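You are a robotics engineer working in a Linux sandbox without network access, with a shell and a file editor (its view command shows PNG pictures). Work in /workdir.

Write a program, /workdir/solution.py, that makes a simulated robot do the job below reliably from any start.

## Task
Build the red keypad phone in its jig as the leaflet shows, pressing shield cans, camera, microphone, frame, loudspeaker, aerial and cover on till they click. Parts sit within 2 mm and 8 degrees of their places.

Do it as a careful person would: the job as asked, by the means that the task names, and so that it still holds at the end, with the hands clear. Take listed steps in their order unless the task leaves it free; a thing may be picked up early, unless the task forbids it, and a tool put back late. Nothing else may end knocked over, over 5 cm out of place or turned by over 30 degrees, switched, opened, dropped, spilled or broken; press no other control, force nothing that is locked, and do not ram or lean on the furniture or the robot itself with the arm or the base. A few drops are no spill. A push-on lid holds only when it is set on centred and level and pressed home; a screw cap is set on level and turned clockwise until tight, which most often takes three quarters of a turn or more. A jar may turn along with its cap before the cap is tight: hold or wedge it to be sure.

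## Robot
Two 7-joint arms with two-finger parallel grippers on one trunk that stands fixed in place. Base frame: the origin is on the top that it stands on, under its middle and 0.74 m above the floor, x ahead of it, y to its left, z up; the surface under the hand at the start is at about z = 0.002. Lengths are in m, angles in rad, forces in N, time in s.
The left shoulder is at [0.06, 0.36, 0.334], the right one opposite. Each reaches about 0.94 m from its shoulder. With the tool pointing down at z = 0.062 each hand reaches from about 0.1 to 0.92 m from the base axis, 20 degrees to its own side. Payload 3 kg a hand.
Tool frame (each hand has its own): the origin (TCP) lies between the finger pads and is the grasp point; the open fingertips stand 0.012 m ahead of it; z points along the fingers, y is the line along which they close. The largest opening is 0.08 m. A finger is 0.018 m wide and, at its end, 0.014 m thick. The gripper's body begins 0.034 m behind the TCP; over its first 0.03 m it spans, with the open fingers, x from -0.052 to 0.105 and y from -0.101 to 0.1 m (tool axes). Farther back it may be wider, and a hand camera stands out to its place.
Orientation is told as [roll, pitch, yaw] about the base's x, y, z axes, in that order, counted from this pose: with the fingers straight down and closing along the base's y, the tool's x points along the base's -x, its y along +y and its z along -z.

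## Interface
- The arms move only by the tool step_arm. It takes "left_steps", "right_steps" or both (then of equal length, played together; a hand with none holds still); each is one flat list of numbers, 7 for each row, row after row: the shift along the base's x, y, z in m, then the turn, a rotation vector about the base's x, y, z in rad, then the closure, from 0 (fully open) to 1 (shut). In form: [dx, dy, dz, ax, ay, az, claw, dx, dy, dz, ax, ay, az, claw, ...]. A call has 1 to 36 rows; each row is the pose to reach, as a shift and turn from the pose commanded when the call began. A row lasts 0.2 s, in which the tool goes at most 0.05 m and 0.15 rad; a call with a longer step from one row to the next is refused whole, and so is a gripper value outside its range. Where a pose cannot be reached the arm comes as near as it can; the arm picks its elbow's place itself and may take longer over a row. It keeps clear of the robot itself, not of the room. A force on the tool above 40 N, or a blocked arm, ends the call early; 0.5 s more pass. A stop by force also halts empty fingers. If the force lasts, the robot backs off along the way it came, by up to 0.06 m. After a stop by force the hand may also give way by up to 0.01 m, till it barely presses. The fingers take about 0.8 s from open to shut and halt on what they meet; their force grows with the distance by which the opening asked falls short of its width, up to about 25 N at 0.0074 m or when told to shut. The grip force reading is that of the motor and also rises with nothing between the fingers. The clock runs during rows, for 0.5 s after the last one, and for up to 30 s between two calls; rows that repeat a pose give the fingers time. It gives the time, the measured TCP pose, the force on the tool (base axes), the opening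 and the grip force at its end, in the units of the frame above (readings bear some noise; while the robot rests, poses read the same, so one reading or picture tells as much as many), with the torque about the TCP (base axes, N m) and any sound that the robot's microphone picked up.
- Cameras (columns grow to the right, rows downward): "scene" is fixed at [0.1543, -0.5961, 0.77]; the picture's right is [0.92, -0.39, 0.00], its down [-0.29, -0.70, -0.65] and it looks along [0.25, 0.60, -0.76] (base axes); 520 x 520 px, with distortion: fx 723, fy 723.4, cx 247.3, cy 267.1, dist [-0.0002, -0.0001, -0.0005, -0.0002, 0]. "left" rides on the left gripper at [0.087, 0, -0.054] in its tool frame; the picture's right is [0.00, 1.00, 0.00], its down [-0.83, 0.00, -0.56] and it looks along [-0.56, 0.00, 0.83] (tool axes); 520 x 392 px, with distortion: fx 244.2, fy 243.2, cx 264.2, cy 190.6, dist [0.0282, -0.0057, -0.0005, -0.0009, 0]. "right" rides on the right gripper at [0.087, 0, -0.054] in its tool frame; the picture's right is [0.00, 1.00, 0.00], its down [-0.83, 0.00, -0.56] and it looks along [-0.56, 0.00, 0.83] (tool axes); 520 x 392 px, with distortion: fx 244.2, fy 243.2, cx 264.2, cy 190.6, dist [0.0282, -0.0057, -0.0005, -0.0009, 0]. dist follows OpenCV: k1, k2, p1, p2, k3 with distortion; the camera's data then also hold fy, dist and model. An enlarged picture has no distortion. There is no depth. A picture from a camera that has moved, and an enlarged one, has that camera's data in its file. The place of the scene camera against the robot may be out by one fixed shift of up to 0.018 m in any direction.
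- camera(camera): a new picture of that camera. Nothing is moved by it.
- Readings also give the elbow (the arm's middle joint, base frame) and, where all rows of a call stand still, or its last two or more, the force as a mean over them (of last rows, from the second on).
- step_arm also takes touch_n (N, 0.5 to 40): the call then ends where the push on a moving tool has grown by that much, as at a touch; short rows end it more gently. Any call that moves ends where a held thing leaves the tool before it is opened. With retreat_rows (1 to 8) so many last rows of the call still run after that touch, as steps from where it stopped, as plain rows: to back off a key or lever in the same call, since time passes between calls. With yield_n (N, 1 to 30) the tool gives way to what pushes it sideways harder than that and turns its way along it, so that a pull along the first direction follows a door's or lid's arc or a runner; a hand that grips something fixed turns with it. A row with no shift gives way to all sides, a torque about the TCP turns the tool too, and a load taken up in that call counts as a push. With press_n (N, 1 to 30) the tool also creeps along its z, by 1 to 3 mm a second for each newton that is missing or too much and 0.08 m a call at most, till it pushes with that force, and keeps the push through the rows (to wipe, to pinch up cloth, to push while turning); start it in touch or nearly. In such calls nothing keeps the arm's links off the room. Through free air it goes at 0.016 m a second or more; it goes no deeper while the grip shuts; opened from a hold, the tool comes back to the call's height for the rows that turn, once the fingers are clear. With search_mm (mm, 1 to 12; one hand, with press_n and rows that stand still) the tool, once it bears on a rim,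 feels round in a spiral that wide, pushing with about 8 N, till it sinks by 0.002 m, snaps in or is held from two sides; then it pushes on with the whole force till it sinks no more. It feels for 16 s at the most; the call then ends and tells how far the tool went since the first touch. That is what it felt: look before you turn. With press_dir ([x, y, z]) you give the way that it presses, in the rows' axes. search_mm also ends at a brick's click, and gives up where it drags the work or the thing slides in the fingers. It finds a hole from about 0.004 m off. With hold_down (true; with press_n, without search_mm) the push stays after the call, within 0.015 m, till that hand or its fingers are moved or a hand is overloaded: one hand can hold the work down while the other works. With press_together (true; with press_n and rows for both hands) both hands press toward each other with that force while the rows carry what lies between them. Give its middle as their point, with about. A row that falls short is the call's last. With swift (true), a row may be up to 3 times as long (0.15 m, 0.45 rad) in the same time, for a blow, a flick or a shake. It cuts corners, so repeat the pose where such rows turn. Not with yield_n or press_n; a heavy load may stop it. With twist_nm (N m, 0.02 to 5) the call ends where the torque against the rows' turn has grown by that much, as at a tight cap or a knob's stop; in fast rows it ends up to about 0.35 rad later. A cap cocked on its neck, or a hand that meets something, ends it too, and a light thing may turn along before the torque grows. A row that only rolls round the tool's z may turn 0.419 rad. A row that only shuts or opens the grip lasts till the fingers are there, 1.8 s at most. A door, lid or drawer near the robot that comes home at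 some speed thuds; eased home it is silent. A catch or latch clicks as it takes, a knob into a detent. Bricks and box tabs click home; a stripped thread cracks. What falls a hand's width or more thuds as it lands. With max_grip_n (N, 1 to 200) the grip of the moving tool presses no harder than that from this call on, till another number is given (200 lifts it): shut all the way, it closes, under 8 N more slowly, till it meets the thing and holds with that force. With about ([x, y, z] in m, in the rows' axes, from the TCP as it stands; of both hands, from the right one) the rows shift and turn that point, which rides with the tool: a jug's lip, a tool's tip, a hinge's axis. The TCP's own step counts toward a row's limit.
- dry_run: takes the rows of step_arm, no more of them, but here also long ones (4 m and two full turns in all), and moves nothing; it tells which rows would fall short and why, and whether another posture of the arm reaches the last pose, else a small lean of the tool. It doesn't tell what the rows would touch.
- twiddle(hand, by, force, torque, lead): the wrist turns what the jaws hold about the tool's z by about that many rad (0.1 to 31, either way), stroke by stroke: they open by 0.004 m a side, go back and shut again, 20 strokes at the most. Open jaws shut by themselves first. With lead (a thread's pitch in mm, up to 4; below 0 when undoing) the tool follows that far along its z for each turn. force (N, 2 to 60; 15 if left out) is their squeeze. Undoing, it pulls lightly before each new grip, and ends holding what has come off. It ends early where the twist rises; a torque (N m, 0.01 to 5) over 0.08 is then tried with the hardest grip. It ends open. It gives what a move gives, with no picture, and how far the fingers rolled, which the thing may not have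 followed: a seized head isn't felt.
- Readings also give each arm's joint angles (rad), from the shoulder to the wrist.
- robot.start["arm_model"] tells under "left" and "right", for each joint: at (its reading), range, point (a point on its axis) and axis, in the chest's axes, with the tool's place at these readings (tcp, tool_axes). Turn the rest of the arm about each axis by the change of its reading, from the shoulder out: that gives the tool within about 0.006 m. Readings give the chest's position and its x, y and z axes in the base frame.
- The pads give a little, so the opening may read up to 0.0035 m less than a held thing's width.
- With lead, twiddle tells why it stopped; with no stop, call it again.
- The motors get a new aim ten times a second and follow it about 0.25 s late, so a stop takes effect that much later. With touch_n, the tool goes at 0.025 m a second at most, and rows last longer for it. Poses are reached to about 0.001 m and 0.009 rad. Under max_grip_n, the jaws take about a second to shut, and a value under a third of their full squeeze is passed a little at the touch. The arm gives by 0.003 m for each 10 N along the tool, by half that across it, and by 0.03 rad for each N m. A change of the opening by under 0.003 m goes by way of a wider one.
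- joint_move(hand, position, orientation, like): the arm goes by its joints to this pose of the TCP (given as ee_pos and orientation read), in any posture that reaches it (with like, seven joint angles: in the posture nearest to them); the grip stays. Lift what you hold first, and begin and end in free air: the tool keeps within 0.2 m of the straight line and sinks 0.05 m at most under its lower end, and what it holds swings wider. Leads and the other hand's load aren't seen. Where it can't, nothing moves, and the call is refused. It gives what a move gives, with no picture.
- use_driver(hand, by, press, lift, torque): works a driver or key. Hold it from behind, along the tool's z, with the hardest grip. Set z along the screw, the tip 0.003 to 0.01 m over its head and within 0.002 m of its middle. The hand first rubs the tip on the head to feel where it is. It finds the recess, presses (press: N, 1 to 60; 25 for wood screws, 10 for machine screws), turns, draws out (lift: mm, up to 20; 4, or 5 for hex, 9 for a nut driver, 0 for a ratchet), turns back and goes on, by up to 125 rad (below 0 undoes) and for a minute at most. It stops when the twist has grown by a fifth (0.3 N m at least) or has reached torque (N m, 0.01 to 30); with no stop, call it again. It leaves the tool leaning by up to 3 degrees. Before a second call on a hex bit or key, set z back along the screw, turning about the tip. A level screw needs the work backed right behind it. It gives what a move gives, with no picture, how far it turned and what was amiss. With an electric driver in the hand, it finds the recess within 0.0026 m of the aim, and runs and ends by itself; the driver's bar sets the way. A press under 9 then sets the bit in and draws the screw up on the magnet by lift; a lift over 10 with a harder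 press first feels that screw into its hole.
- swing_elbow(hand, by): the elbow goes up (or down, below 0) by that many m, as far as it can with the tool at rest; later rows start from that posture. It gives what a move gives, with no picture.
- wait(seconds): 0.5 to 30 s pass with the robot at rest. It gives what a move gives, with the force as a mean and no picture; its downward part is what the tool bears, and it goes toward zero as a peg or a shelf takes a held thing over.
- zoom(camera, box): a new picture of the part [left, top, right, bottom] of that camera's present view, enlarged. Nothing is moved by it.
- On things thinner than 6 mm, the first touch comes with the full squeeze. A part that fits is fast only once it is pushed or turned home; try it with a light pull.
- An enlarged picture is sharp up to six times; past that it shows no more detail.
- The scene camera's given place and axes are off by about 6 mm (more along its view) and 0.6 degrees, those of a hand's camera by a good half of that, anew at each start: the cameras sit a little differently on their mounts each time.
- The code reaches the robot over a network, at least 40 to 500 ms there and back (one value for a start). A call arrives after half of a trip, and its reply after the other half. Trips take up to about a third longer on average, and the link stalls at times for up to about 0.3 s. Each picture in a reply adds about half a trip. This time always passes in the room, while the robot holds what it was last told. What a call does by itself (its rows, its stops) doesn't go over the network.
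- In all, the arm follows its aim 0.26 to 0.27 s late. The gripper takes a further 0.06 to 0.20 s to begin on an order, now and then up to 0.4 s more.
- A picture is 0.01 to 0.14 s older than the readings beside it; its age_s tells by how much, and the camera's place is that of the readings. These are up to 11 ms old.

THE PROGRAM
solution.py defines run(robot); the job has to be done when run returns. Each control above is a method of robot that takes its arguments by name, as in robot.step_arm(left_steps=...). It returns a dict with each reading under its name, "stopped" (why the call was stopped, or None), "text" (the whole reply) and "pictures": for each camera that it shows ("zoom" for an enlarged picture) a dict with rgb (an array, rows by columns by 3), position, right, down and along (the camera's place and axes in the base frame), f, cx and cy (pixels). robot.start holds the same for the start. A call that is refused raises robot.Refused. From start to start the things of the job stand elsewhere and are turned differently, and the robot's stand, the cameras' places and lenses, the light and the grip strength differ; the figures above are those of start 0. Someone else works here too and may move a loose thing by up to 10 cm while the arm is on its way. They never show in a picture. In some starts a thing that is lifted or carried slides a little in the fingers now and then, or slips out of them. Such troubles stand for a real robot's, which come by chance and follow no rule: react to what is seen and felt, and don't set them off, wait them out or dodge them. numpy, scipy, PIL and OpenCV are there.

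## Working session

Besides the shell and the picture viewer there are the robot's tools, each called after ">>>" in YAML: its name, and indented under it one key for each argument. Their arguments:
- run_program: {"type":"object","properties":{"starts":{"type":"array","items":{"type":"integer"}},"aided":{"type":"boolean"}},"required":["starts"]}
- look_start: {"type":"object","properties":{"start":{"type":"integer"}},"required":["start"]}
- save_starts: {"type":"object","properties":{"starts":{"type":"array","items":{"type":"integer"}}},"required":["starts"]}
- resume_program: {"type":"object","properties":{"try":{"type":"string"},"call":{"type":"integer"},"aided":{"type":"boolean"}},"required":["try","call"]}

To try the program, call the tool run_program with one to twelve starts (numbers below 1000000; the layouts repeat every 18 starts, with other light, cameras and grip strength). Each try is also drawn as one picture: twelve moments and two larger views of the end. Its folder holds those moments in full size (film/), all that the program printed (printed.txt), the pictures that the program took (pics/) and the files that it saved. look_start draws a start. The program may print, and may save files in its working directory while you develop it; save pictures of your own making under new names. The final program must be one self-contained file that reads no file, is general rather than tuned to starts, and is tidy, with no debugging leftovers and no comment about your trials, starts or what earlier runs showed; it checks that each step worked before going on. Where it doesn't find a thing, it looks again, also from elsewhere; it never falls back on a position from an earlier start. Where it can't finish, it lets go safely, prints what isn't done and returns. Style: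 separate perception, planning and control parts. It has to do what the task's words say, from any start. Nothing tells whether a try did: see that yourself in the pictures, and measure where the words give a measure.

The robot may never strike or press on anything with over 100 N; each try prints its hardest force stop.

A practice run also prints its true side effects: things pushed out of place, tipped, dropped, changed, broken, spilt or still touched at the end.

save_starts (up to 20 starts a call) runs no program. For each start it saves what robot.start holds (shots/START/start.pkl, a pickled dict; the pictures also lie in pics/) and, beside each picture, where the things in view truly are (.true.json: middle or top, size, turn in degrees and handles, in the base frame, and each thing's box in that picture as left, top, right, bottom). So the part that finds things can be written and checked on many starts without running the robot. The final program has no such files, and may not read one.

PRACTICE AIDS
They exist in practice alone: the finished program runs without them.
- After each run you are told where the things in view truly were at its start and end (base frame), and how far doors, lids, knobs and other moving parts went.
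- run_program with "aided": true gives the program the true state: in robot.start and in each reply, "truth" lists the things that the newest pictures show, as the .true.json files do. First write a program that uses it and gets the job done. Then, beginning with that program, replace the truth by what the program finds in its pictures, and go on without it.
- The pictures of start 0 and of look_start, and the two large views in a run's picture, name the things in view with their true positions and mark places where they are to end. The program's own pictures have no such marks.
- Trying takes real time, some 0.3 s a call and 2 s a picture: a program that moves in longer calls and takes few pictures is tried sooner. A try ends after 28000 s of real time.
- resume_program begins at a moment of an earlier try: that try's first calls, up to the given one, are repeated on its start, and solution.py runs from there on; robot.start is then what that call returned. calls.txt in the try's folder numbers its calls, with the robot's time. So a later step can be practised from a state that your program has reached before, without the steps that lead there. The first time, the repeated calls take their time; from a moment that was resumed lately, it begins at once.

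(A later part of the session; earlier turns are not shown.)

```bash
cd /workdir && sed -n 1740,2350p solution.py
```

```text
def turned_about(point, turn):
    return pose(point) @ pose(turn=turn) @ pose(-np.array(point))


def leaned(T, lean, inset=2.0):
    """The tool's pose T, leaned so that a point near the fingertips' lower corner takes the place of their middle.

    A positive lean lifts the camera; a negative one draws the back of the hand away.
    """
    return T @ pose((0, 0, TIP), (0, lean, 0)) @ pose((np.clip(lean / 0.3, -1, 1) * (HALF_FINGER - inset), 0, -TIP))


@dataclass
class Grasp:
    grip: Grip
    width: float
    opening: float
    turn: float  # by which a symmetric part is taken round
    hold: np.ndarray  # the tool's pose on the turned part, once that is in the fingers
    skew: np.ndarray  # from there to the tool's pose while the fingers close
    cost: float
    hand: object = None
    onward: tuple = ()  # the tool poses over and at the goal
    grounded: bool = False  # the part is so thin that the fingertips must touch what it lies on
    leeway: float = 0.6  # for the height at which the fingertips land
    roll_over: float = 0.0  # by which the part is tipped before it is let go

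    @property
    def squeeze(self):
        """By how much the opening asked for falls short of the width; the fingers are never told to shut."""
        return min(self.grip.squeeze, self.width - 4.3)

    def tool_at(self, T):
        return T @ flat(0, 0, 0, self.turn) @ self.hold @ self.skew


def tool_on(grip, shift, tip, flip):
    """The tool's pose square on a part, with the fingertips at the height tip."""
    if grip.axis == ACROSS:
        return tool_down(0, shift, tip + TIP, flip + np.pi / 2)
    return tool_down(shift, 0, tip + TIP, flip)


def fitting_grasps(part, _):
    """The ways to hold a part for fitting it. Skewed ones keep the hand's body off a thing beside the part."""
    symmetry = part.model.symmetry or 8
    for (rank, grip), step, flip in itertools.product(enumerate(part.grips), range(symmetry), (0, np.pi)):
        width, turn = part.model.size[grip.axis], 2 * np.pi * step / symmetry
        for shift in grip.shifts:
            hold = tool_on(grip, shift, grip.tip, flip)
            dislike = (abs(shift) - abs(grip.shifts[0])) / 10 + 3 * rank + 5 * bool(step and part.tray)
            yield Grasp(grip, width, width + SPARE, turn, hold, np.eye(4), dislike)
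            yield Grasp(grip, width, width + SPARE / 2, turn, hold, np.eye(4), dislike + 3)
            for side, roll in itertools.product((-1, 1), (0, 0.05, 0.1)) if part.model.radius > 60 else ():
                skew = turned_about((0, 0, TIP), (side * roll, 0, 0)) @ pose((0, side * (37.5 - width / 2), 0))
                yield Grasp(grip, width, FULL_OPENING, turn, hold, skew, dislike + 2 + 20 * roll)
        hold = leaned(tool_on(grip, 0, grip.tip, flip), -0.3)
        yield Grasp(grip, width, width + SPARE, turn, hold, np.eye(4), 3 * rank + 5 * bool(step and part.tray) + 4)


def leaning_grasps(part, T):
    """The ways for a part that lies aslant or out of easy reach. They only serve to lay it on the mat."""
    for grip, flip in itertools.product(part.grips, (0, np.pi)):
        width, length = part.model.size[[grip.axis, 1 - grip.axis]]
        x, y, z = -(T @ tool_on(grip, 0, 0, flip))[2, :3]
        roll, pitch = -np.arcsin(y), np.arctan2(x, z)  # these would set the tool upright
        leans = np.r_[np.radians([0, -15, 15, -26, 30, -34, 44, 48, 52]), [pitch, pitch / 2] if abs(pitch) > 0.04 else []]
        shifts = (0, -length / 3, length / 3) if length > 15 or tilt_of(T) > 0.04 else (0,)
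        for shift, lean, share in itertools.product(shifts, leans, (0, 0.5, 1) if abs(roll) > 0.04 else (0,)):
            askew = share * roll
            hold = leaned(tool_on(grip, shift, min(part.model.size[2] - 4.5, 1), flip), lean)
            skew = turned_about((0, 0, TIP), (askew, 0, 0)) @ pose((0, 0, abs(askew) * width / 2))
            dislike = 1 + 4 * abs(lean - pitch) + 12 * abs(askew) + abs(shift) / 5
            yield Grasp(grip, width * np.cos(askew), width + SPARE + 1, 0.0, hold, skew, dislike)


def cramped_grasps(part, T):
    """The ways for a part that lies close to other things: askew, and with only the edge of the pads."""
    frame = inverse(T) @ levelled(T)
    rim = part.model.rim(inverse(frame))
    shares = (0, -0.5, 0.5, -1, 1) + (-1.4, 1.4) * bool(part.model.symmetry)
    for axis, twist, share in itertools.product((ACROSS, ALONG), np.radians(range(-36, 37, 12)), shares):
        width, length = part.model.size[[axis, 1 - axis]]
        shift = share * np.clip(length / 2 - 1, HALF_FINGER - 2, 30)
        tool = flat(0, 0, 0, twist) @ tool_on(Grip(axis, 0), shift, rim[:, 2].min() - 0.5, 0)
        x, y, _ = apply(inverse(tool), rim).T
        met = y[np.abs(x) < HALF_FINGER + 1]
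        span = np.ptp(met) if len(met) else 0
        if 6 < width < 70 and -1 < span - width < 7:
            grip = Grip(axis, 0, squeeze=3 + max(span - width, 0))
            for flip, spare in itertools.product((0, np.pi), (SPARE, SPARE / 2)):
                hold = frame @ tool @ flat(0, met.min() + span / 2, 0, flip)
                dislike = 6 + 8 * abs(twist) * (part.model.symmetry > 0) + 3 * share**2 - spare
                yield Grasp(grip, span, span + spare, 0.0, hold, np.eye(4), dislike)


def holder_grasps(part):
    """The circuit board can also be lifted by its SIM holder."""
    if any(patch is SIM_HOLDER for patch in part.model.patches):
        middle, width = SIM_HOLDER.outline.mean(0), np.ptp(SIM_HOLDER.outline[:, ACROSS])
        grip = Grip(ACROSS, part.model.patches[0].z + 0.7, block=SIM_HOLDER)
        for flip in (0, np.pi):
            yield Grasp(grip, width, width + SPARE, 0.0, tool_on(grip, middle[ALONG], grip.tip, flip), np.eye(4), 5)


def plain_grasps(part, T):
    return [*fitting_grasps(part, T), *leaning_grasps(part, T), *holder_grasps(part)]


def tipping_grasps(part, _):
    """The ways to tip a part over: the hand leans one way to grip it, and the other way to let it go."""
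    for grip, flip, lean in itertools.product(part.grips, (0, np.pi), np.radians([-29, -22, -8])):
        width, length, height = part.model.size[[grip.axis, 1 - grip.axis, 2]]
        angle = np.radians(80) if height > length else min(np.radians(100) + np.arctan(height / length), np.radians(90) - lean)
        hold = leaned(tool_on(grip, 0, grip.tip, flip), lean)
        yield Grasp(grip, width, width + SPARE, 0.0, hold, np.eye(4), 10 * (1 + 2 * lean + height / length) + 1, roll_over=angle)


def pad_contact(block, axis, tool):
    """The area of the pad that meets less of the block; the tool's pose is in the part's frame."""
    low, high = block.outline.min(0), block.outline.max(0)
    sides = np.mgrid[low[axis]:high[axis]:2j, low[1 - axis] + 0.25:high[1 - axis]:0.5, 0.1:block.z:0.2].reshape(3, 2, -1).T
    x, _, z = apply(inverse(tool), sides[..., [axis, 1 - axis, 2]]).T
    return 0.1 * np.sum((np.abs(x) < HALF_FINGER) & (z < TIP) & (z > -5.3), axis=1).min()


def make_room(part, grasp, T, things, ground):
    """Raises the grasp until the fingers clear all round the part at T. Tells how much of a full hold is left."""
    tool, axis, block = grasp.tool_at(T), grasp.grip.axis, grasp.grip.block or part.model.patches[0]
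    depth = depth_in(things, ground, apply(tool, finger_points(grasp.width, grasp.opening + 1) * [1.1, 1, 1]))
    grasp.grounded, grasp.leeway = block.z < 2 and depth > -0.3, 0.3 if 2 < block.z < 4.2 else 0.6
    lift = depth - 0.1 if grasp.grounded else max(0, depth + (0.3 if block.z < 4.6 else 0.9))
    ample = min(part.model.size[1 - axis], 14) * min(block.z, 2.2)
    full = np.clip(pad_contact(block, axis, grasp.hold @ grasp.skew), 0.7 * ample, ample)
    grasp.hold = raised(grasp.hold, lift / T[2, 2])
    share = min(1, pad_contact(block, axis, grasp.hold @ grasp.skew) / full)
    grasp.cost += 0.3 * lift + 10 * (1 - share)
    grasp.cost += sum(4 for failed in part.failed_grasps if np.abs(failed - tool)[:3, :3].max() < 0.2)
    return share


def tipped_pose(part, grasp, held, T):
    """Where the tool lets go of a part that is to fall over on to T. It stands on its far edge, if the hand gets that low."""
    tool = T @ grasp.hold @ pose(turn=(0, grasp.roll_over, 0))
    ahead, rim = np.cross(UP, tool[:3, 1]), part.model.rim(tool @ held) - T[:3, 3]
    edge = rim[rim[:, 2].argmin()]
    hand = (apply(tool, HAND_BALLS[:, :3])[:, 2] - HAND_BALLS[:, 3]).min() - T[2, 3] - ROOM_MARGIN - 1
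    fingers = apply(tool, FINGER_CORNERS)[:, 2].min() - T[2, 3]
    length = part.model.size[1 - grasp.grip.axis]
    return shifted(tool, (length / 2 - edge @ ahead) * ahead + (1 - min(edge[2], hand, fingers)) * UP)


def retreat(part, grasp, release):
    """Where the open hand goes from the part. One that is tipped falls its way, so it draws back."""
    return backed(release, 5 + 0.8 * part.model.size[1 - grasp.grip.axis]) if grasp.roll_over else raised(release, 12)


def release_pose(part, grasp, held, T, things, ground):
    """Where the tool lets go of a part that is to lie at T; held is the part's pose in the tool's frame."""
    if grasp.roll_over:
        return tipped_pose(part, grasp, held, T)
    exact = T @ inverse(held)
    turn = rotvec(exact @ inverse(levelled_tool(exact)))
    lean = tilt_of(grasp.hold @ FINGERS_DOWN)
    limit = max(0.35, lean - 0.3) if part.model.radius > 20 or lean > 0.1 else 0.0
    tool = pose(turn=turn * min(1, limit / (np.linalg.norm(turn) + 1e-9))) @ levelled_tool(exact)
    tool = shifted(tool, T[:3, 3] - (tool @ held)[:3, 3])
    outline = part.model.patches[0].outline
    sag = T[2, 3] - apply(tool @ held, np.c_[outline, 0 * outline[:, 0]])[:, 2].min()
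    depth = depth_in(things, ground, apply(tool, finger_points(grasp.width, grasp.width + SPARE)))
    return raised(tool, max(depth, sag - 0.5) + 0.5)


def best_grasp(part, ways, start, goal, hands, things, ground):
    """The cheapest of the ways to take the part from start to goal; None if there is none. The goal may be None."""
    best, bound, least = None, 30.0, 0.65 if ways is fitting_grasps else 0.2
    grasps = [grasp for grasp in ways(part, start) if make_room(part, grasp, start, things, ground) > least]
    for grasp in sorted(grasps, key=lambda grasp: grasp.cost):
        if grasp.cost >= bound:
            break
        tool = grasp.tool_at(start)
        if goal is not None:
            release = release_pose(part, grasp, inverse(grasp.hold), goal, things, ground)
            grasp.onward = hover(release), release
            if grasp.roll_over:
                grasp.onward += (retreat(part, grasp, release),)
            else:
                grasp.cost += 0.6 * ((release @ inverse(grasp.hold))[2, 3] - goal[2, 3])
        for hand in hands:
            cost = grasp.cost + hand.reluctance
            cost += hand.planner.effort([hover(tool), tool], grasp.onward) if cost < bound else 0
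            if cost < bound:
                best, bound = replace(grasp, hand=hand, cost=cost), cost
    return best


def roomier_place(part, things, ground):
    """The nearest pose to which a hemmed-in part can be slid so that the fingers get round it; None if there is none."""
    things = [(model, T) for model, T in things if apart(T, part.pose) < model.radius + part.model.radius + 50]
    start, foot = levelled(part.pose), part.model.rim(flat(0, 0, 0.8))
    steps = np.mgrid[-24:25:1.5, -24:25:1.5, -1.6:1.61:0.1].reshape(3, -1).T
    steps = steps[np.argsort(np.linalg.norm(steps * [1, 1, 10], axis=1))]

    def is_clear(T, points):
        return depth_in(things, ground, apply(T, points)) < 0

    for spare in (SPARE + 6, SPARE + 1.5):
        fingers = [apply(tool_on(grip, 0, max(grip.tip, 0.8), 0), finger_points(width, width + spare)[::2])
                   for grip in part.grips for width in [part.model.size[grip.axis]]]
        for x, y, turn in steps:
            T = start @ flat(x, y, 0, turn)
            if (is_clear(T, foot) and any(is_clear(T, points) for points in fingers)
                    and all(is_clear(between(start, T, share), foot) for share in np.linspace(0.2, 0.9, 8))):
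                return T if np.any([x, y, round(turn, 3)]) else None
    return None


def is_grippable(part, T, hands, things, ground):
    """Whether an upright hand gets round the part at T."""
    for grasp in leaning_grasps(part, T):
        if tilt_of(grasp.tool_at(T) @ FINGERS_DOWN) < 0.05 and make_room(part, grasp, T, things, ground) > 0.5:
            if any(hand.planner.effort([grasp.tool_at(T)]) < 15 for hand in hands):
                return True
    return False


def way_out(part, along, hands, things, ground):
    """How far a part has to be pushed along the line for a hand to get round it; None if something is in the way."""
    foot = part.model.rim(raised(part.pose, 1.0))
    bedded = max(depth_in(things, ground, foot) + 0.5, 0)
    for distance in np.arange(6, 190, 6):
        there = foot + distance * along
        if depth_in(things, ground, there) > bedded or not hands[0].planner.is_open(there):
            return None
        T = shifted(part.pose, (distance - 6) * along)
        floor = depths_in(things, ground, part.model.rim(T) * [1, 1, 0])
        T = T if np.ptp(floor) > 0.5 else at_height(levelled(T), floor.max())
        if distance % 12 == 0 and is_grippable(part, T, hands, things, ground):
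            return distance
    return None


def pushes(part, hands, things, ground):
    """The ways to push a part to where it can be gripped, as (cost, pose of the shut fingers beside it, shift)."""
    sole = finger_points(0, 1.5)[::2] * [1.1, 1, 1]
    for eighth in range(8):
        line = flat(*part.pose[:2, 3], 0, yaw_of(part.pose) + eighth * np.pi / 4)
        distance, rim = way_out(part, line[:3, 0], hands, things, ground), part.model.rim(inverse(line) @ part.pose)
        width = np.ptp(rim[:, 1])
        for quarter, aside in itertools.product((0, 1), width * np.array([0, -0.12, 0.12, -0.25, 0.25])) if distance else ():
            ahead, across = np.roll(sole[:, :2].max(0), quarter)
            met = rim[np.abs(rim[:, 1] - aside) < across - 1]
            T = line @ tool_down(met[:, 0].min() - ahead - 1.5, aside, TIP, quarter * np.pi / 2)
            floors = [depth_in(things, ground, apply(shifted(T, gone * line[:3, 0]), sole)) for gone in range(0, distance + 12, 9)]
            met = met[(met[:, 0] < met[:, 0].min() + 3) & (met[:, 2] > floors[0] + 0.6)]
            if len(met) and max(floors) < floors[0] + 0.3:
                cost = distance / 20 + 4 * (eighth % 2) + 20 * abs(met[:, 1].mean()) / width + 8 / across
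                yield cost, raised(T, floors[0] + 1.2), (distance + 2) * line[:3, 0]


def pushing(part, hands, things, ground):
    """For a part that cannot be gripped where it lies: a hand with its way to beside the part, and the shift."""
    for _, beside, shift in sorted(pushes(part, hands, things, ground), key=lambda push: push[0]):
        poses = [beside @ flat(0, 0, 0, flip) for flip in (0, np.pi)]
< truncated lines 266-294 >
...g a line through the aim: square to the side that is met."""
    model = part.model
    met = np.argmin(unit((model.rim(part.pose) - aim) * [1, 1, 0]) @ along)
    return -part.pose[:3, :3] @ model.normals[model.owners == 0][met]


def raking(part, hands, things, ground):
    """For a part that lies too near an arm's base: a hand, and its way to set one of the open fingers beside the part.

    Closing the fingers then pushes the part away from the base.
    """
    middle, foot = part.pose[:3, 3], part.model.rim(raised(part.pose, 0.8))
    sweep, options = finger_points(part.model.size[:2].max(), FULL_OPENING)[::3], []
    away = unit(from_base(hands, part.pose))
    for turn, outward in itertools.product(np.radians(range(-72, 73, 12)), (0, 2, 4)):
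        aim, along = middle + outward * away, apply(flat(0, 0, 0, turn), away)
        way, spot = drift(part, aim, along), aim + along * (((foot - aim) @ along).min() - 2)
        if way @ away > 0 and all(depth_in(things, ground, foot + gone * unit(way + along)) < 0 for gone in (10, 20, 32)):
            for side, lean in itertools.product((-1, 1), (0, -0.3, 0.6, 0.8, 0.86)):
                T = tool_down(*spot + (TIP + 1.5) * UP, np.arctan2(along[1], along[0]) - side * np.pi / 2)
                T = leaned(T, lean, inset=0) @ pose((0, side * FULL_OPENING / 2, 0))
                outside = shifted(T, RAKE_RUN_UP * away + 3 * UP)
                if all(depth_in(things, ground, apply(there, sweep)) < -1 for there in (T, outside)):
                    cost = abs(lean) + 3 * abs(turn) - 3 * way @ along + outward
                    options += [(cost + hand.reluctance, hand, hover(outside), outside, T) for hand in hands]
    return cheapest(options)


def hauling(tray, stands, away, hands, things, ground):
    """For drawing a tray away from an arm's base by one of its empty pedestals: a hand with its way there, and the shift."""
    rim = tray.model.rim(raised(tray.pose, -3))
    others = [(model, T) for model, T in things if not covers(tray.model, tray.pose, T[:3, 3], -10)]
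    for turn in (0, 0.4, -0.4, 0.8, -0.8):
        shift = HAUL * apply(flat(0, 0, 0, turn), away)
        if all(depth_in(others, ground, rim + share * shift) < 0 and hands[0].planner.is_open(rim + share * shift)
               for share in (0.6, 1.2)):
            grips = [at_height(T @ tool_down(0, 0, 0, yaw), TRAY_TOP + 2 + TIP) for _, T in stands for yaw in np.arange(4) * np.pi / 2]
            return cheapest([(hand.reluctance + apart(T, tray.pose) / 20, hand, hover(T), T) for T in grips for hand in hands
                             if hand.planner.effort([shifted(T, shift)]) < 15]), shift
    return None, None


def free_places(part, near, margin, things, ground, room):
    """Some poses on the bare blue mat with a margin round the part, well apart and the nearest first."""
    bare = ground.blue_mat & (room.distance(ground.points) > 15)
    for model, T in things:
        bare &= ~covers(model, T, ground.points, 3)
    half = part.model.size[:2] / 2 + np.where(part.model.size[:2] < 80, margin, margin - 18)
    patch = np.mgrid[-1:1:13j, -1:1:13j, 0:1].reshape(3, -1).T * [*half, 0]
    spots, given = ground.points[::6, ::6][bare[::6, ::6]], []
    for spot, quarter in itertools.product(spots[np.argsort(np.linalg.norm(spots - near[:3, 3], axis=1))], (0, 1, -1, 2)):
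        T = flat(*spot, yaw_of(near) + quarter * np.pi / 2)
        if len(given) < 32 and all(apart(T, before) > 50 for turn, before in given if turn == quarter):
            if bare[ground.cell_of(apply(T, patch))].all():
                given.append((quarter, T))
                yield T


# ======================================================================================
# Planning: where to look from, and where to wait
# ======================================================================================

STATION_HEIGHT = 340.0
STATIONS = [(130, -30), (130, 250), (-70, 250), (-70, -310), (130, -310), (-70, -30)]  # from the jig's middle


def camera_at(position, yaw, pitch=0.0):
    T = flat(0, 0, 0, yaw) @ pose(turn=(0, pitch, 0)) @ FINGERS_DOWN
    return shifted(T, position - apply(T, NOMINAL_MOUNT[:3, 3]))


def cheapest(options):
    """Of (cost, hand, tool poses...) options, the hand and poses that are best once the arm's effort is added."""
    best, bound = None, np.inf
    for cost, hand, *poses in sorted(options, key=lambda option: option[0]):
        if cost < bound:
            cost += hand.planner.effort(poses)
            if cost < bound:
                best, bound = (hand, *poses), cost
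    return best


def station(hands, x, y, height):
    """A hand and its pose for a wide look down on the spot."""
    options = []
    for hand, dx, yaw in itertools.product(hands, (0, 30, -40), (0, -0.45, 0.45)):
        T = camera_at(np.array([x + dx, y, height]), yaw, 0.42)
        far = np.linalg.norm(T[:2, 3] - hand.planner.kinematics.shoulder[:2])
        options.append((abs(dx) / 30 + 2 * abs(yaw) + min(hand.reluctance, 1) + far / 300, hand, T))
    return cheapest(options)


def vantage(hand, point, yaw, height, slant, unlike=None):
    """A pose from which the camera sees the point from about this height and angle to the vertical.

    The line of sight differs from that of the view named unlike.
    """
    options = []
    for turn, lower, tip, pitch, aside in itertools.product(
            (0, -0.5, 0.5, -1, 1, -1.6, 1.6, -2.3, 2.3, np.pi), (0, 0.2, -0.3), (0, -0.2, 0.25), (0, 0.3, 0.55, -0.2),
            (0, -0.55, 0.55) if slant < 0.4 else (0,)):
        sight = apply(flat(0, 0, 0, yaw + turn), (-np.tan(slant + tip), aside, 1))
        T = camera_at(point + height * (1 - lower) * sight, yaw + turn, pitch)
        if (T[2, 3] > TRAVEL_HEIGHT - 1 and 0.1 < slant + tip + pitch < 1.05
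                and (unlike is None or unit(sight) @ unit(unlike.camera[:3, 3] - point) < 0.93)):
            options.append((2 * abs(turn) + 8 * (abs(lower) + abs(tip) + abs(pitch) + abs(aside)), hand, T))
    best = cheapest(options)


def calibration_poses(hand, jig):
    """Near and far looks at the jig from many sides."""
    towards = jig.pose[:3, 3] - hand.planner.kinematics.shoulder
    poses = []
    for i, turn in enumerate(np.linspace(-2.5, 2.5, 11)):
        yaw = np.arctan2(towards[1], towards[0]) + turn
        for height, slant in [(205, 0.17), (115, 0.65)][::1 if i % 2 else -1] + [(150, 0.85)]:
            back = np.array([np.cos(yaw), np.sin(yaw), 0]) * np.tan(slant)
            T = camera_at(jig.pose[:3, 3] + height * (UP - back), yaw)
            if hand.planner.effort([T]) < 7.5:
                poses.append(T)
                break
    return poses


def parking(hand, work):
    """A pose and a posture to wait in, which leave the other arm room over the place of work."""
    planner, options = hand.planner, []
    x, y, _ = planner.kinematics.shoulder
    column = np.array([[(*work, z, 60) for z in (100, 200, 300)]])
    for angle, height in itertools.product(np.radians([60, 45, 30, 15, 0, -15]), (430, 600)):
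        T = tool_down(x + 320 * np.cos(angle), y + np.sign(y) * 320 * np.sin(angle), height, np.sign(y) * angle)
        q, cost = planner.postures(T)
        if len(q):
            crowding = np.maximum(120 - gaps(planner.body(q[cost.argmin()])[0][:, None], column), 0).sum()
            options.append((cost.min() - 2 * angle + height / 500 + crowding / 30, T, q[cost.argmin()]))
    return min(options, key=lambda option: option[0])[1:]


# ======================================================================================
# Control
# ======================================================================================

SIDES = ("left", "right")
MOST_ROWS = 36
BLOCKED = 6.0  # newtons against the fingers where they should be free


class Trouble(Exception):
    """A step did not work; the job looks again and tries anew."""


class Refusal(Trouble):
    """The robot has not carried out a call."""


class OutOfSight(Trouble):
    """No camera gets to where it could see a place."""


class Link:
    """Makes the calls to the robot, and keeps the latest readings and what was heard and felt."""

    def __init__(self, robot):
        self.robot, self.reply, self.sounds = robot, robot.start, set()
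        self.knocks = []  # where the hands were when a call was stopped by force

    def call(self, control, **arguments):
        try:
            reply = getattr(self.robot, control)(**arguments)
        except self.robot.Refused as refusal:
            raise Refusal(f"{control} was refused: {refusal}") from None
        self.sounds.update(sound.strip() for sound in (reply.get("heard") or "").split(","))
        if "clock" in reply and "left_ee_pos" in reply:
            self.reply = reply
            if "passed its limit" in (reply.get("stopped") or ""):
                self.knocks += [1000 * np.array(reply[f"{side}_ee_pos"]) for side in SIDES]
        return reply

    def has_heard(self, sound):
        """Whether the sound has come since this was last asked."""
        heard = sound in self.sounds
        self.sounds.discard(sound)
        return heard

    def has_knocked(self, point, radius):
        """Whether a hand has knocked against something near the point since this was last asked."""
        knocks, self.knocks = self.knocks, []
        return any(np.linalg.norm(spot - point) < radius for spot in knocks)


class Hand:
    """One arm with its gripper and camera."""

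    def __init__(self, side, link, room):
        self.side, self.link = side, link
        chest = np.eye(4)
        chest[:3, :3] = Rotation.from_matrix(np.array(link.reply["chest axes"]).T).as_matrix()
        chest[:3, 3] = 1000 * np.array(link.reply["chest position"])
        scene_camera = 1000 * np.array(link.reply["pictures"]["scene"]["position"])
        self.planner = Planner(Kinematics(link.reply["arm_model"][side], chest), room, chest[:3, 3], scene_camera)
        self.eye = Eye()
        self.asked_opening = FULL_OPENING
        self.reluctance = 0.0  # to use this hand rather than the other
        self.swaying = False

    def reading(self, name):
        return np.array(self.link.reply[f"{self.side}_{name}"])

    @property
    def joints(self):
        return self.reading("joint angles")

    @property
    def tool(self):
        turn = Rotation.from_euler("xyz", self.reading("orientation")).as_rotvec()
        return pose(1000 * self.reading("ee_pos"), turn) @ FINGERS_DOWN

    @property
    def yaw(self):
        return yaw_of(self.tool @ FINGERS_DOWN)

    @property
    def opening(self):
        return 1000 * float(self.reading("width"))

    @property
    def push(self):
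        return float(self.reading("contact_force")[2])

    def rows(self, shifts, openings=None, yaws=0.0, **options):
        """Runs rows of shifts and turns from the present pose. Tells why it stopped, if it did."""
        openings = np.broadcast_to(self.asked_opening if openings is None else openings, len(shifts))
        turns = np.outer(np.broadcast_to(yaws, len(shifts)), UP)
        rows = np.c_[np.array(shifts) / 1000, turns, np.clip(1 - openings / FULL_OPENING, 0, 1)]
        self.asked_opening = openings[-1]
        return self.link.call("step_arm", **{f"{self.side}_steps": rows.ravel().tolist()}, **options)["stopped"]

    def shift(self, shift, pace=45.0, **options):
        """Moves in a straight line, by about the pace in each row."""
        count = min(int(np.linalg.norm(shift) / pace) + 1, MOST_ROWS)
        return self.rows(np.arange(1, count + 1)[:, None] / count * np.array(shift), **options)

    def set_opening(self, opening, rows=1):
        if abs(opening - self.asked_opening) > 0.5:
            self.rows(np.zeros((rows, 3)), np.linspace(self.opening, min(opening, FULL_OPENING), rows + 1)[1:])

    def move_joints(self, T, like):
        """One even turn of the joints. False if the robot refuses it."""
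        try:
            reply = self.link.call("joint_move", hand=self.side, position=(T[:3, 3] / 1000).tolist(),
                                   orientation=roll_pitch_yaw(T @ FINGERS_DOWN).tolist(), like=np.array(like).tolist())
        except Refusal:
            return False
        if reply["stopped"]:
            raise Trouble(reply["stopped"])
        return True

    def reach(self, T):
        """A short move that keeps the arm's posture. Tells whether the hand has got there."""
        self.swaying = False
        if self.move_joints(T, self.joints):
            return True
        stopped = self.shift(T[:3, 3] - self.tool[:3, 3], pace=5)
        if stopped:
            raise Trouble(stopped)
        return np.linalg.norm(T[:3, 3] - self.tool[:3, 3]) < 2.5

    def move_near(self, T):
        if not self.reach(T):
            self.give_up(T)

    def give_up(self, *poses):
        self.planner.missed += poses
        raise Trouble(f"the {self.side} hand does not get there")

    def rise(self):
        """Goes up to the height for travel. Close to the arm's base, that may only be reached farther out."""
        T, outward = at_height(self.tool, self.planner.floor), unit(from_base([self], self.tool))
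        if self.tool[2, 3] < T[2, 3] - 1.5 and not any(self.reach(shifted(T, out * outward)) for out in (0, 15, 35)):
            self.give_up(T)

    def open_up(self):
        """Opens the fingers out of the camera's way, where they have room."""
        self.rise()
        self.set_opening(FULL_OPENING)

    def follow(self, goal, T=None, splits=3):
        """Turns the joints evenly to the goal, where the tool is at T. What is refused whole is tried in halves."""
        if self.move_joints(self.planner.kinematics.forward(goal)[2][0] if T is None else T, goal):
            return True
        if not splits:
            self.planner.shun(goal)
        return splits and self.follow((self.joints + goal) / 2, None, splits - 1) and self.follow(goal, T, splits - 1)

    def go(self, *poses, then=()):
        """Travels to the first pose, in a posture from which the others can be reached."""
        if np.abs(poses[0] - self.tool)[:3, :3].max() < 0.1 and np.linalg.norm(poses[0][:3, 3] - self.tool[:3, 3]) < 2:
            return
        self.rise()
        self.swaying = True
        for _ in range(4):
            way = self.planner.way_to(self.joints, poses, then)
            if way is None and not self.back_out(poses):
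                break
            if way and all(self.travel(q, poses[0] if q is way[-1] else None) for q in way):
                return
        self.give_up(*poses)

    def travel(self, goal, T):
        before = self.joints
        arrived = self.follow(goal, T)
        if np.abs(self.joints - before).max() > 0.05:
            self.planner.visited = [before, *self.planner.visited[:30]]
        return arrived

    def back_out(self, poses):
        """Where no way leads on to poses that can be reached, an empty hand goes a step back along the way it came."""
```

```bash
cd /workdir && sed -n 2350,2963p solution.py | cut -c1-200 > /tmp/last.txt; head -c 29000 /tmp/last.txt
```

```text
        """Where no way leads on to poses that can be reached, an empty hand goes a step back along the way it came."""
        planner = self.planner
        if len(planner.load) or not planner.visited or np.isinf(planner.effort(poses)):
            return False
        return self.follow(planner.visited.pop(0))

    def settle(self, T, sideways, upward):
        """Comes down to a near pose, anew until the arm lands within the tolerances. False if it meets something."""
        for attempt in range(7):
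            self.move_near(raised(T, 2.5))
            if self.push < BLOCKED:
                self.move_near(T)
            if self.push >= BLOCKED:
                return False
            within = np.array([sideways, sideways, upward]) + 0.03 * attempt
            if np.all(np.abs(self.tool - T)[:3, 3] < within + 0.2) and np.all(np.abs(self.steady_tool() - T)[:3, 3] < within):
                return True
        near = np.abs(self.tool - T)[:3, 3].max() < 1.3
        if not near and self.push < BLOCKED / 3:
            self.give_up(T)
        return near

    def steady_tool(self):
        return self.zoom(PICTURE / 2, 6).tool

    def holds(self, width, squeeze):
        return width - squeeze + 0.7 < self.opening < width + 2.5 and self.reading("grasp_force") > 1.5

    def let_go(self):
        """Whatever went before: sets down what the fingers hold, and rises."""
        if len(self.planner.load) and self.reading("grasp_force") > 1.5:
            self.shift((0, 0, TIP - self.tool[2, 3]), pace=4, touch_n=3)
        self.planner.carry()
        if self.tool[2, 3] < TRAVEL_HEIGHT - 6:
            self.set_opening(min(self.opening + 4, FULL_OPENING))
            self.shift((0, 0, TRAVEL_HEIGHT - self.tool[2, 3]), pace=10)

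    def press(self, most):
        """Presses down in small steps until the force is reached or a click is heard. Tells whether one was."""
        self.link.call("wait", seconds=0.5)
        idle = self.push
        for _ in range(20):
            self.rows([(0, 0, -0.45), (0, 0, -0.9), (0, 0, -0.9), (0, 0, -0.9)])
            if self.link.has_heard("snap"):
                return True
            if self.push - idle > most - 2:
                break
        return False

    def touch_down(self, force):
        """Sinks till the fingertips bear on what lies under them."""
        self.rows(np.zeros((8, 3)), press_n=force, press_dir=[0, 0, -1])

    def drag(self, shift, turn=0.0, wiggle=0.0, rock=0.0):
        """Bears lightly on what lies under the fingers, moves and turns with it, and lifts off.

        Rocked to and fro about the vertical, the thing slips on a loose support instead of taking that along.
        """
        self.touch_down(2)
        shares, angles = np.r_[np.linspace(0, 1, 22), np.ones(MOST_ROWS - 22)], np.linspace(0, 2 * np.pi, 10)
        shifts = np.outer(shares, shift)
        shifts[22:32, :2] += wiggle * np.c_[np.cos(angles), np.sin(angles)]
        yaws = turn * shares**1.5 + max(rock - abs(turn) / 4, 0) * np.sin(2 * np.pi * shares)
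        self.rows(shifts, yaws=yaws, press_n=2, press_dir=[0, 0, -1])
        self.shift((0, 0, 8), pace=4)

    def zoom(self, middle, power):
        if self.swaying:
            self.link.call("wait", seconds=0.5)
            self.swaying = False
        half = PICTURE / 2 / power
        middle = np.clip(middle, half, PICTURE - half)
        box = np.clip(np.r_[middle - half, middle + half], 0, np.tile(PICTURE, 2))
        picture = self.link.call("zoom", camera=self.side, box=box.tolist())["pictures"]["zoom"]
        if power == 1:
            self.eye.balance(picture["rgb"])
        return View(picture, self.eye, self.eye.tool_pose(picture, self.tool), self.opening)

    def look(self, point, radius):
        """A picture of a ball round the point."""
        local = apply(inverse(self.tool @ self.eye.mount), point)
        middle = PICTURE / 2 + NOMINAL_FOCAL * local[:2] / local[2]
        return self.zoom(middle, np.clip(PICTURE[1] / 2 * local[2] / NOMINAL_FOCAL / (radius + 0.03 * local[2]), 1.05, 6))

    def overview(self):
        """The whole picture, and four enlarged ones that cover the bench below."""
        return self.zoom(PICTURE / 2, 1), [self.zoom(np.array(middle), 2.6)
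                                           for middle in itertools.product((166, 358), (76, 218))]


class Arms:
    """Both hands. One works while the other waits out of the way."""

    def __init__(self, link, room):
        self.hands = [Hand(side, link, room) for side in SIDES]
        self.unfit, self.parking, self.working = [], {}, None

    def other(self, hand):
        return self.hands[hand is self.hands[0]]

    def choose_parking(self, work):
        for hand in self.hands:
            hand.planner.other = NOBODY
            self.parking[hand] = parking(hand, work)

    def free(self):
        """The hands, for planning as if each had the other one parked."""
        for hand in self.hands:
            other = self.other(hand)
            hand.planner.other = other.planner.body(self.parking[other][1])
        return self.hands

    def park(self, hand):
        other, T = self.other(hand), self.parking[hand][0]
        hand.planner.other = other.planner.body(other.joints)
        if np.linalg.norm(T[:3, 3] - hand.tool[:3, 3]) > 20:
            hand.go(T)

    def use(self, hand):
        other = self.other(hand)
        self.park(other)
        hand.planner.other = other.planner.body(other.joints)
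        self.working = hand
        hand.reluctance, other.reluctance = 0.0, 1.5 + 20 * (other in self.unfit)
        return hand


# ======================================================================================
# The job
# ======================================================================================

WALLS = (425.0, 525.0)  # the far and the left wall are no nearer than this to the jig's middle
LEAFLET = 170.0  # nor is the leaflet's foot
MOST_TRIES = 20  # for each part
CLOSE_LOOK = 190.0  # the camera's height when it first searches round the place where a part was lost
STEEP_VIEW, SIDE_VIEW = (205, 0.17), (115, 0.7)  # the camera's height over a thing, and its angle to the vertical


class Builder:
    def __init__(self, robot):
        self.link, self.room, self.bench = Link(robot), Room(), Bench()
        self.arms = Arms(self.link, self.room)

    # ---------------------------------------------------------------- looking round

    def assume_room(self, far_wall, left_wall, leaflet):
        slope = LEAFLET_SLOPE * (self.room.ground[..., 0] - leaflet)
        self.room.furnish(far_wall, left_wall, np.clip(slope, 0, TALLEST))

    def overview(self, x, y, height=STATION_HEIGHT):
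        """A wide picture of the bench round the spot, and enlarged ones."""
        choice = station(self.arms.free(), x, y, height)
        if choice is None:
            raise Trouble("no hand gets to a place to look from")
        hand = self.arms.use(choice[0])
        hand.open_up()
        hand.go(choice[1])
        return hand.overview()

    @staticmethod
    def sheet(tiles):
        eye = tiles[0].camera[:3, 3]
        return Sheet(tiles, eye + [10, 0, 0], np.array([0.65, 0.88]) * eye[2], eye[2] / 620)

    def survey(self):
        """Finds the jig, looks at the whole bench, calibrates the cameras, and finds all that lies there."""
        left, right = (hand.tool[1, 3] for hand in self.arms.hands)
        for hand in self.arms.hands:
            hand.shift((min(0, 400 - hand.tool[0, 3]), 0, 380 - hand.tool[2, 3]))
        self.assume_room(690, max(left + 150, 530), 430)
        self.arms.choose_parking((300, (left + right) / 2))
        looks = []
        for aside in (50, -200, 250, 50):
            look = self.attempt(self.overview, 250, (left + right) / 2 + aside)
            looks += [look] if look else []
            if look and self.bench.find_jig([self.sheet(look[1])]):
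                break
        else:
            raise Trouble("the jig is not to be seen")
        x, y = self.bench.jig.pose[:2, 3]
        self.assume_room(x + WALLS[0], y + WALLS[1], x + LEAFLET)
        self.arms.choose_parking((x, y))
        looks += filter(None, [self.attempt(self.overview, x + dx, y + dy) for dx, dy in STATIONS[:-1]])
        self.calibrate()
        self.bench.take_stock([self.sheet(tiles) for _, tiles in looks])
        self.bench.ground = Ground([wide for wide, _ in looks])
        heights = self.bench.ground.tall_things(self.bench.things(), self.room.ground)
        self.room.furnish(x + WALLS[0], y + WALLS[1], heights)
        return True

    def look_at_jig(self, hand, T):
        self.arms.use(hand).go(T)
        if not len(hand.eye.blues):
            hand.zoom(PICTURE / 2, 1)
        return hand.look(self.bench.jig.pose[:3, 3] + 10 * UP, 75)

    def calibrate(self):
        """Calibrates the cameras on the jig. A hand that hardly gets round the jig is kept for need."""
        jig = self.bench.jig
        rounds = {hand: calibration_poses(hand, jig) for hand in self.arms.free()}
        enough = min(9, max(map(len, rounds.values())))
        for hand in sorted(rounds, key=lambda hand: hand.reluctance):
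            poses = rounds[hand] if len(rounds[hand]) >= enough or self.arms.unfit else []
            views = list(filter(None, [self.attempt(self.look_at_jig, hand, T) for T in poses]))
            result = calibrate(jig.model, jig.pose, views) if len(views) > 2 else None
            if result and result.support > 0.5:
                jig.pose = result.pose
            else:
                self.arms.unfit.append(hand)
                hand.reluctance += 20

    def search(self, part):
        """Takes the next lead for a part that is not where it was thought to be, or looks for new ones."""
        if part.leads:
            part.pose = part.leads.pop(0)
            return
        middle, last = self.bench.jig.pose[:2, 3], part.misses[0] if part.misses else part.pose
        near = middle if last is None else last[:2, 3]
        spots = sorted(middle + np.array(STATIONS), key=lambda spot: np.linalg.norm(spot - near))
        sheets = []
        for spot in [(*near, CLOSE_LOOK)] * (last is not None) + spots:
            look = self.attempt(self.overview, *spot)
            if look:
                sheets.insert(0, self.sheet(look[1]))
                if self.bench.find_part(part, sheets[:1], 0.5) > 0.5:
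                    return
        if not self.bench.find_part(part, sheets, 0.2):
            raise Trouble(f"the {part.name} is not to be seen")

    # ---------------------------------------------------------------- measuring

    @staticmethod
    def look_from(hand, point, yaw, height, slant, unlike=None):
        T = vantage(hand, point, yaw, height, slant, unlike)
        if T is None:
            raise OutOfSight(f"the {hand.side} hand cannot look there")
        hand.go(T)

    @staticmethod
    def look_at(hand, part, T, spare=3.0):
        return hand.look(apply(T, (0, 0, part.model.size[2] / 2)), min(1.1 * part.model.radius + spare, 70 + spare))

    def update(self, part, hand):
        """Corrects a loose part's pose by a look from where the hand is."""
        merit, T = locate(part.model, part.pose, self.look_at(hand, part, part.pose, 14))
        if merit > 0.25:
            part.pose = T

    def pin_down(self, part, hand, yaw):
        """Measures a loose part from two sides. Returns the pictures; None if they do not show it clearly."""
        thought = part.pose
        yaw += (0, 1.6, -1.6)[len(part.misses) % 3]
        hand.open_up()
        self.look_from(hand, thought[:3, 3], yaw, STEEP_VIEW[0], max(STEEP_VIEW[1], part.model.radius / 260))
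        views = [self.look_at(hand, part, thought, 14)]
        merit, T = self.bench.lead_at(part, thought, views[0])
        score = 0.0
        if merit > 0.12:
            if apart(T, thought) > 10:
                views = [self.look_at(hand, part, T, 14)]
            for other in self.bench.close_to(part, T):
                self.update(other, hand)
            self.look_from(hand, T[:3, 3], yaw, *SIDE_VIEW, unlike=views[0])
            views.append(self.look_at(hand, part, T, 10))
            model, T = self.bench.guise_at(part, T, views) if len(part.likely_guises) > 1 else (part.model, T)
            cover = self.bench.neighbours(part, T)
            result = measure(model, T, views, cover)
            score = result.score
            if score > 0.6 - 0.07 * part.doubts:
                part.model = model
                levels = part.rest, np.median(self.bench.heights_under(part, result.pose))
                T = laid_flat(model, result.pose, views, levels, cover)
                part.pose = borne_by_catch(part, model.turned_to(T, yaw_of(thought)))
                part.misses, part.doubts, part.leads = [], 0, []
                return views
        part.misses.append(thought)
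        part.doubts = (part.doubts + 1) % 3 if score > 0.25 + 0.15 * part.doubts else 0
        if not part.doubts:
            self.search(part)
        return None

    def inspect(self, part):
        """Measures a part that has been let go at its place, and the parts that carry it. False if it is not there."""
        hand, looks = self.arms.working, []
        hand.open_up()
        for height, slant in (SIDE_VIEW, STEEP_VIEW):
            if looks or apart(hand.tool, part.place) > 45 or hand.tool[2, 3] > TRAVEL_HEIGHT + 10:
                self.look_from(hand, part.place[:3, 3], hand.yaw, height, slant, looks[0][0] if looks else None)
            looks.append([self.look_at(hand, part, part.place, 6)])
            if part.model.radius < 60:
                looks[-1].append(hand.look(raised(self.bench.jig.pose, 20)[:3, 3], 62))
        part.pose = part.place
        self.bench.measure_hosts(part, looks)
        result = measure(part.model, part.place, [looks[1][0], looks[0][0]], self.bench.neighbours(part, part.place))
        seen = result.score > 0.35 and result.marks > 0.17
        part.pose = result.pose if seen else part.place
        return seen

    def in_hand(self, hand, part, held):
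        """The part's pose in the tool's frame."""
        view = self.look_at(hand, part, hand.tool @ held)
        result = measure_held(part.model, view, held)
        return result.pose

    # ---------------------------------------------------------------- handling

    def pick(self, part, grasp):
        """Grips and lifts the part; returns its pose in the tool's frame."""
        hand, tool = grasp.hand, grasp.tool_at(part.pose)
        part.failed_grasps.append(tool)
        hand.go(hover(tool), tool, then=grasp.onward)
        hand.set_opening(grasp.opening)
        hand.move_near(backed(tool, 8))
        if not hand.settle(raised(tool, 1.3 * grasp.grounded), 0.6, grasp.leeway):
            raise Trouble(f"the fingers meet something beside the {part.name}")
        if grasp.grounded:
            hand.touch_down(1)
        view = self.look_at(hand, part, part.pose)
        cover = self.bench.neighbours(part, part.pose)
        last = fit(part.model, part.pose, [view], 1.5, KNOWN, cover, part.pose)
        if last.support < 0.4 or apart(last.pose, part.pose) > max(1.6, part.model.radius / 12):
            raise Trouble(f"the {part.name} has moved")
        lying = last.pose
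        held = inverse(grasp.hold) if grasp.opening > 80 else inverse(view.tool) @ lying @ flat(0, 0, 0, grasp.turn)
        hand.set_opening(grasp.width - grasp.squeeze, rows=8)
        hand.move_near(backed(hand.tool, 10))
        if not hand.holds(grasp.width, grasp.squeeze):
            raise Trouble(f"the {part.name} is not in the fingers")
        if part.tray and lying[2, 3] > 10 and not covers(self.bench.jig.model, self.bench.jig.pose, lying[:3, 3]):
            self.bench.stands.append((part.model, at_height(levelled(lying), 13.3 - part.model.size[2])))
        return held

    def lay(self, part, grasp, held, goal):
        """Carries the part to the goal and lets it go."""
        hand, things = grasp.hand, self.bench.things(but=[part])

        def release():
            return release_pose(part, grasp, held, goal, things, self.bench.ground)

        load = np.vstack([part.model.rim(held)[::4], finger_points(grasp.width, grasp.width)[::40]])
        hand.planner.carry(load, carrying_height(things, load, (hand.tool, release())))
        try:
            hand.rise()
            held = self.in_hand(hand, part, held)
            hand.go(hover(release(), hand.planner.floor), release(), hover(retreat(part, grasp, release())))
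            hand.move_near(raised(release(), 5))
            held = self.in_hand(hand, part, held)
            if not any(hand.settle(raised(release(), spare), 0.3, 0.5) for spare in (0, 1.2, 2.4)):
                raise Trouble(f"the {part.name} meets something")
        finally:
            part.pose = hand.tool @ held @ flat(0, 0, 0, -grasp.turn)
        hand.set_opening(FULL_OPENING if grasp.roll_over else grasp.width + SPARE - 1)
        hand.planner.carry()
        if grasp.roll_over:
            part.pose = goal
        hand.move_near(retreat(part, grasp, hand.tool))

    def carry(self, part, grasp, goal):
        """Takes the part to the goal. If that fails while it is still in the fingers, it is laid back."""
        origin = part.pose @ flat(0, 0, 0, grasp.turn)
        held = self.pick(part, grasp)
        part.clicked = False
        self.link.has_heard("snap")
        try:
            self.lay(part, grasp, held, goal)
        except Trouble:
            if grasp.hand.holds(grasp.width, grasp.squeeze):
                self.lay(part, grasp, held, origin)
            else:
                part.placed = part.face_up and misfit(part)[0] < 3
                self.bench.drop(part)
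            raise
        part.failed_grasps.pop()

    def plan(self, part, ways, start, goal):
        things = self.bench.things(but=[part])
        self.room.strew(things, self.bench.ground)
        return best_grasp(part, ways, start, goal, self.arms.free(), things, self.bench.ground)

    def places_on_mat(self, part, near, margin):
        return free_places(part, near, margin, self.bench.things(but=[part]), self.bench.ground, self.room)

    def plan_tip(self, part):
        """A grasp that tips the part over, and a free place on the mat for it to fall on."""
        goals = self.places_on_mat(part, part.pose, 32) if self.plan(part, tipping_grasps, part.pose, None) else ()
        plans = (plan for goal in goals for plan in [(self.plan(part, tipping_grasps, part.pose, goal), goal)] if plan[0])
        return min(itertools.islice(plans, 4), key=lambda plan: plan[0].cost, default=(None, None))

    def plan_aside(self, part):
        """A grasp and a free place on the mat from which the part can be fitted, or else tipped over."""
        ways, onward = (fitting_grasps, part.place) if part.face_up else (tipping_grasps, None)
        for lifts in (plain_grasps, cramped_grasps):
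            for goal in self.places_on_mat(part, part.place, 22) if self.plan(part, lifts, part.pose, None) else ():
                grasp = self.plan(part, ways, goal, onward) and self.plan(part, lifts, part.pose, goal)
                if grasp:
                    return grasp, goal
        return None, None

    def move(self, part, aside=False):
        """Takes the part to its place, or else to the mat. Tells whether it has gone to its place."""
        views, seen_by = None, []
        for _ in range(10):
            if part.pose is None:
                self.search(part)
            if views and part.face_up and part.clicked and lies_in_place(part):
                return True
            grasp, goal = None, part.mouth
            if not aside:
                grasp, goal = (self.plan(part, fitting_grasps, part.pose, goal), goal) if part.face_up else self.plan_tip(part)
            direct = grasp is not None and part.face_up
            part.handled |= bool(views) and (not grasp or grasp.hand.eye in seen_by)
            if views and not grasp and not aside and self.draw_out(part):
                return False
            if not grasp:
                grasp, goal = self.plan_aside(part)
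            if views and not grasp:
                return self.shove(part)
            if views and grasp.hand.eye in seen_by:
                self.arms.use(grasp.hand)
                self.carry(part, grasp, goal)
                return direct
            try:
                views = self.pin_down(part, *self.onlooker(part, grasp))
            except OutOfSight:
                views, part.misses = None, [*part.misses, part.pose]
                self.search(part)
            seen_by = [*seen_by, views[0].eye] if views else []
        raise Trouble(f"the {part.name} cannot be pinned down")

    def onlooker(self, part, grasp):
        """The hand that is to measure the part, and its yaw."""
        if grasp:
            return self.arms.use(grasp.hand), yaw_of(grasp.tool_at(part.pose) @ FINGERS_DOWN)
        options = [(hand.reluctance, hand, vantage(hand, part.pose[:3, 3], 0.0, *SIDE_VIEW)) for hand in self.arms.free()]
        choice = cheapest([option for option in options if option[2] is not None])
        if choice is None:
            raise OutOfSight(f"the {part.name} is out of reach")
        return self.arms.use(choice[0]), yaw_of(choice[1] @ FINGERS_DOWN)

    def reach_for(self, choice, opening=0.0):
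        """Brings the chosen hand along its way."""
        if choice is None:
            raise Trouble("no hand gets there")
        hand, *poses = choice
        self.arms.use(hand).go(*poses)
        hand.set_opening(opening)
        for T in poses[1:]:
            hand.move_near(T)
        return hand

    def touch(self, part, spot, axis):
        """Brings a hand's shut fingers just over a spot on the part."""
        things = self.bench.things(but=[part])
        return self.reach_for(fingertip_on(self.arms.free(), spot, axis, things, self.bench.ground))

    def shove(self, part):
        """Shifts a part that cannot be gripped where it lies. Tells whether it has gone to its place."""
        if part.face_up and lies_near_place(part):
            self.nudge(part)
            return True
        ways = (self.slide_aside, self.push_aside)[::1 if self.bench.parts_under(part) else -1]
        if not any(way(part, self.bench.things(but=[part])) for way in ways):
            raise Trouble(f"there is no way to grip the {part.name}")
        return False

    def slide_aside(self, part, things):
        goal = roomier_place(part, things, self.bench.ground)
        if goal is not None:
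            self.slide(part, goal, rock=0.28 * any(not other.placed for other in self.bench.parts_under(part)))
        return goal is not None

    def push_aside(self, part, things):
        choice, shift = pushing(part, self.arms.free(), things, self.bench.ground)
        if choice:
            self.reach_for(choice).drag(shift)
            part.pose = shifted(part.pose, shift)
        return bool(choice)

    def draw_out(self, part):
        """Gets a part away from an arm's base, with its tray if it stands on one. False if there is no way to."""
        hands, tray = self.arms.free(), part.tray
        away = from_base(hands, part.pose)
        if np.linalg.norm(away) > NEAR_BASE:
            return False
        if self.bench.stands_on_tray(part):
            return not tray.hauled and self.haul(tray, unit(away))
        choice = raking(part, hands, self.bench.things(but=[part]), self.bench.ground)
        if choice:
            self.rake(part, choice)
        return bool(choice)

    def rake(self, part, choice):
        """Sets one open finger down beside the part, and pushes it by closing the fingers."""
        hand, _, outside, T = choice
        along = unit((T[:3, 3] - part.pose[:3, 3]) @ T[:3, 1] * T[:3, 1])
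        try:
            self.reach_for(choice, FULL_OPENING).touch_down(1)
            hand.set_opening(2 * part.model.radius + 6, rows=16)
            hand.set_opening(2 * part.model.radius + 14)
            part.pose = shifted(part.pose, (FULL_OPENING / 2 - part.model.radius - 6) * along)
        finally:
            if hand.tool[2, 3] < outside[2, 3] + 1:
                hand.shift((0, 0, 5), pace=3)
                hand.shift((outside - T)[:3, 3], pace=6)

    def haul(self, tray, away):
        """Draws the tray out by one of its empty pedestals. False if there is no way to."""
        stands = [(model, T) for model, T in self.bench.stands if model.radius < 20 and covers(tray.model, tray.pose, T[:3, 3])]
        choice, shift = hauling(tray, stands, away, self.arms.free(), self.bench.things(but=[tray]), self.bench.ground)
        if choice:
            tray.hauled = True
            hand = self.reach_for(choice, 28)
            hand.set_opening(0, rows=8)
            before = hand.tool
            hand.shift(shift, pace=2)
            self.bench.move_with_load(tray, shifted(tray.pose, (hand.tool - before)[:3, 3] * [1, 1, 0]))
            hand.set_opening(28)
            hand.shift((0, 0, 15), pace=5)
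        return bool(choice)

    def slide(self, part, goal, **manner):
        """Slides the part to the goal under the shut fingers."""
        start = levelled(part.pose)
        spot = part.press.spot if part.press else (0, 0, part.model.size[2])
        hand = self.touch(part, start @ pose(spot), np.argmax(part.model.size[:2]))
        hand.drag((goal[:3, 3] - start[:3, 3]) * [1, 1, 0], wrap(yaw_of(goal) - yaw_of(start)), **manner)
        part.pose = goal

    def nudge(self, part):
        """Eases a part that lies on the rim of its pocket into it."""
        part.pose = part.model.turned_to(part.pose, yaw_of(part.place))
        part.nudges, part.presses = part.nudges + 1, 0
        self.slide(part, part.place, wiggle=0.8)

    def press(self, part):
        """Presses the part home with the shut fingers, harder each time. Tells whether it has been heard to click."""
        spot = part.place @ pose(part.press.spot)
        spot = raised(spot, CLICK_RISE + max(0, depth_in(self.bench.laid_after(part), self.bench.ground, spot[None, :3, 3])))
        hand = self.touch(part, spot, part.press.axis)
        clicked = hand.press(part.press.force * (1 + part.presses / 2))
        hand.shift((0, 0, 8), pace=4)
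        return clicked

    def seat(self, part):
        """Checks a part that was let go at its place. Tells whether it lies well; if not, it is eased in or given up."""
        seen = self.inspect(part)
        if seen and lies_in_place(part) and part.presses < 2:
            return True
        part.placed = seen and lies_near_place(part) and part.nudges % 3 < 2
        if part.placed:
            self.nudge(part)
        else:
            part.nudges += seen
            print(f"the {part.name} has not gone into its place")
        return False

    def click(self, part):
        """Presses a part that lies in the mouth of its pocket till it clicks. Tells whether it has."""
        part.clicked = part.clicked or self.link.has_heard("snap")
        if not part.clicked and self.seat(part):
            part.clicked = self.link.has_heard("snap") or self.press(part)
            part.presses = 0 if part.clicked else part.presses + 1
            if not part.clicked:
                print(f"the {part.name} has not clicked")
        return part.clicked

    def install(self, part):
        """One try at getting the part into its place."""
        if part.pose is None:
            self.search(part)
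        blocker = self.bench.blocker(part)
        if blocker:
            self.move(blocker, aside=True)
            return
        if not part.placed:
            part.placed, part.presses = self.move(part), 0
        if part.placed and (not part.press or self.click(part)) and self.seat(part):
            if part.press and (part.shaken or misfit(part)[1] > CLICK_RISE - 0.3):
                self.press(part)
            part.fitted, part.shaken = True, False
            part.pose = at_height(levelled(part.pose), part.place[2, 3])

    def attempt(self, step, *arguments):
        """Runs a step. If it runs into trouble, or a fit has no solution, the hands let go and the result is None."""
        try:
            return step(*arguments)
        except (Trouble, ValueError) as trouble:
            print(trouble)
            for hand in self.arms.hands:
                hand.let_go()
            return None

    def build(self):
        while self.bench.loose() and self.bench.loose()[0].tries < MOST_TRIES:
            part = self.bench.loose()[0]
            part.tries += 1
            self.attempt(self.install, part)
            if self.link.has_knocked(self.bench.jig.pose[:3, 3], 170) | self.link.has_heard("pop"):
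                print("the phone has been shaken")
                self.bench.shake()

    def finish(self):
        for hand in self.arms.hands:
            self.attempt(self.arms.park, hand)
        missing = [part.name for part in self.bench.loose()
```

```bash
cd /workdir && sed -n 2350,2963p solution.py | cut -c1-200 > /tmp/last2.txt; tail -c +29001 /tmp/last2.txt
```

```text
]
        print("Not fitted: " + ", ".join(missing) if missing else "The phone is built.")


def run(robot):
    builder = Builder(robot)
    if builder.attempt(builder.survey):
        builder.build()
    builder.finish()
```

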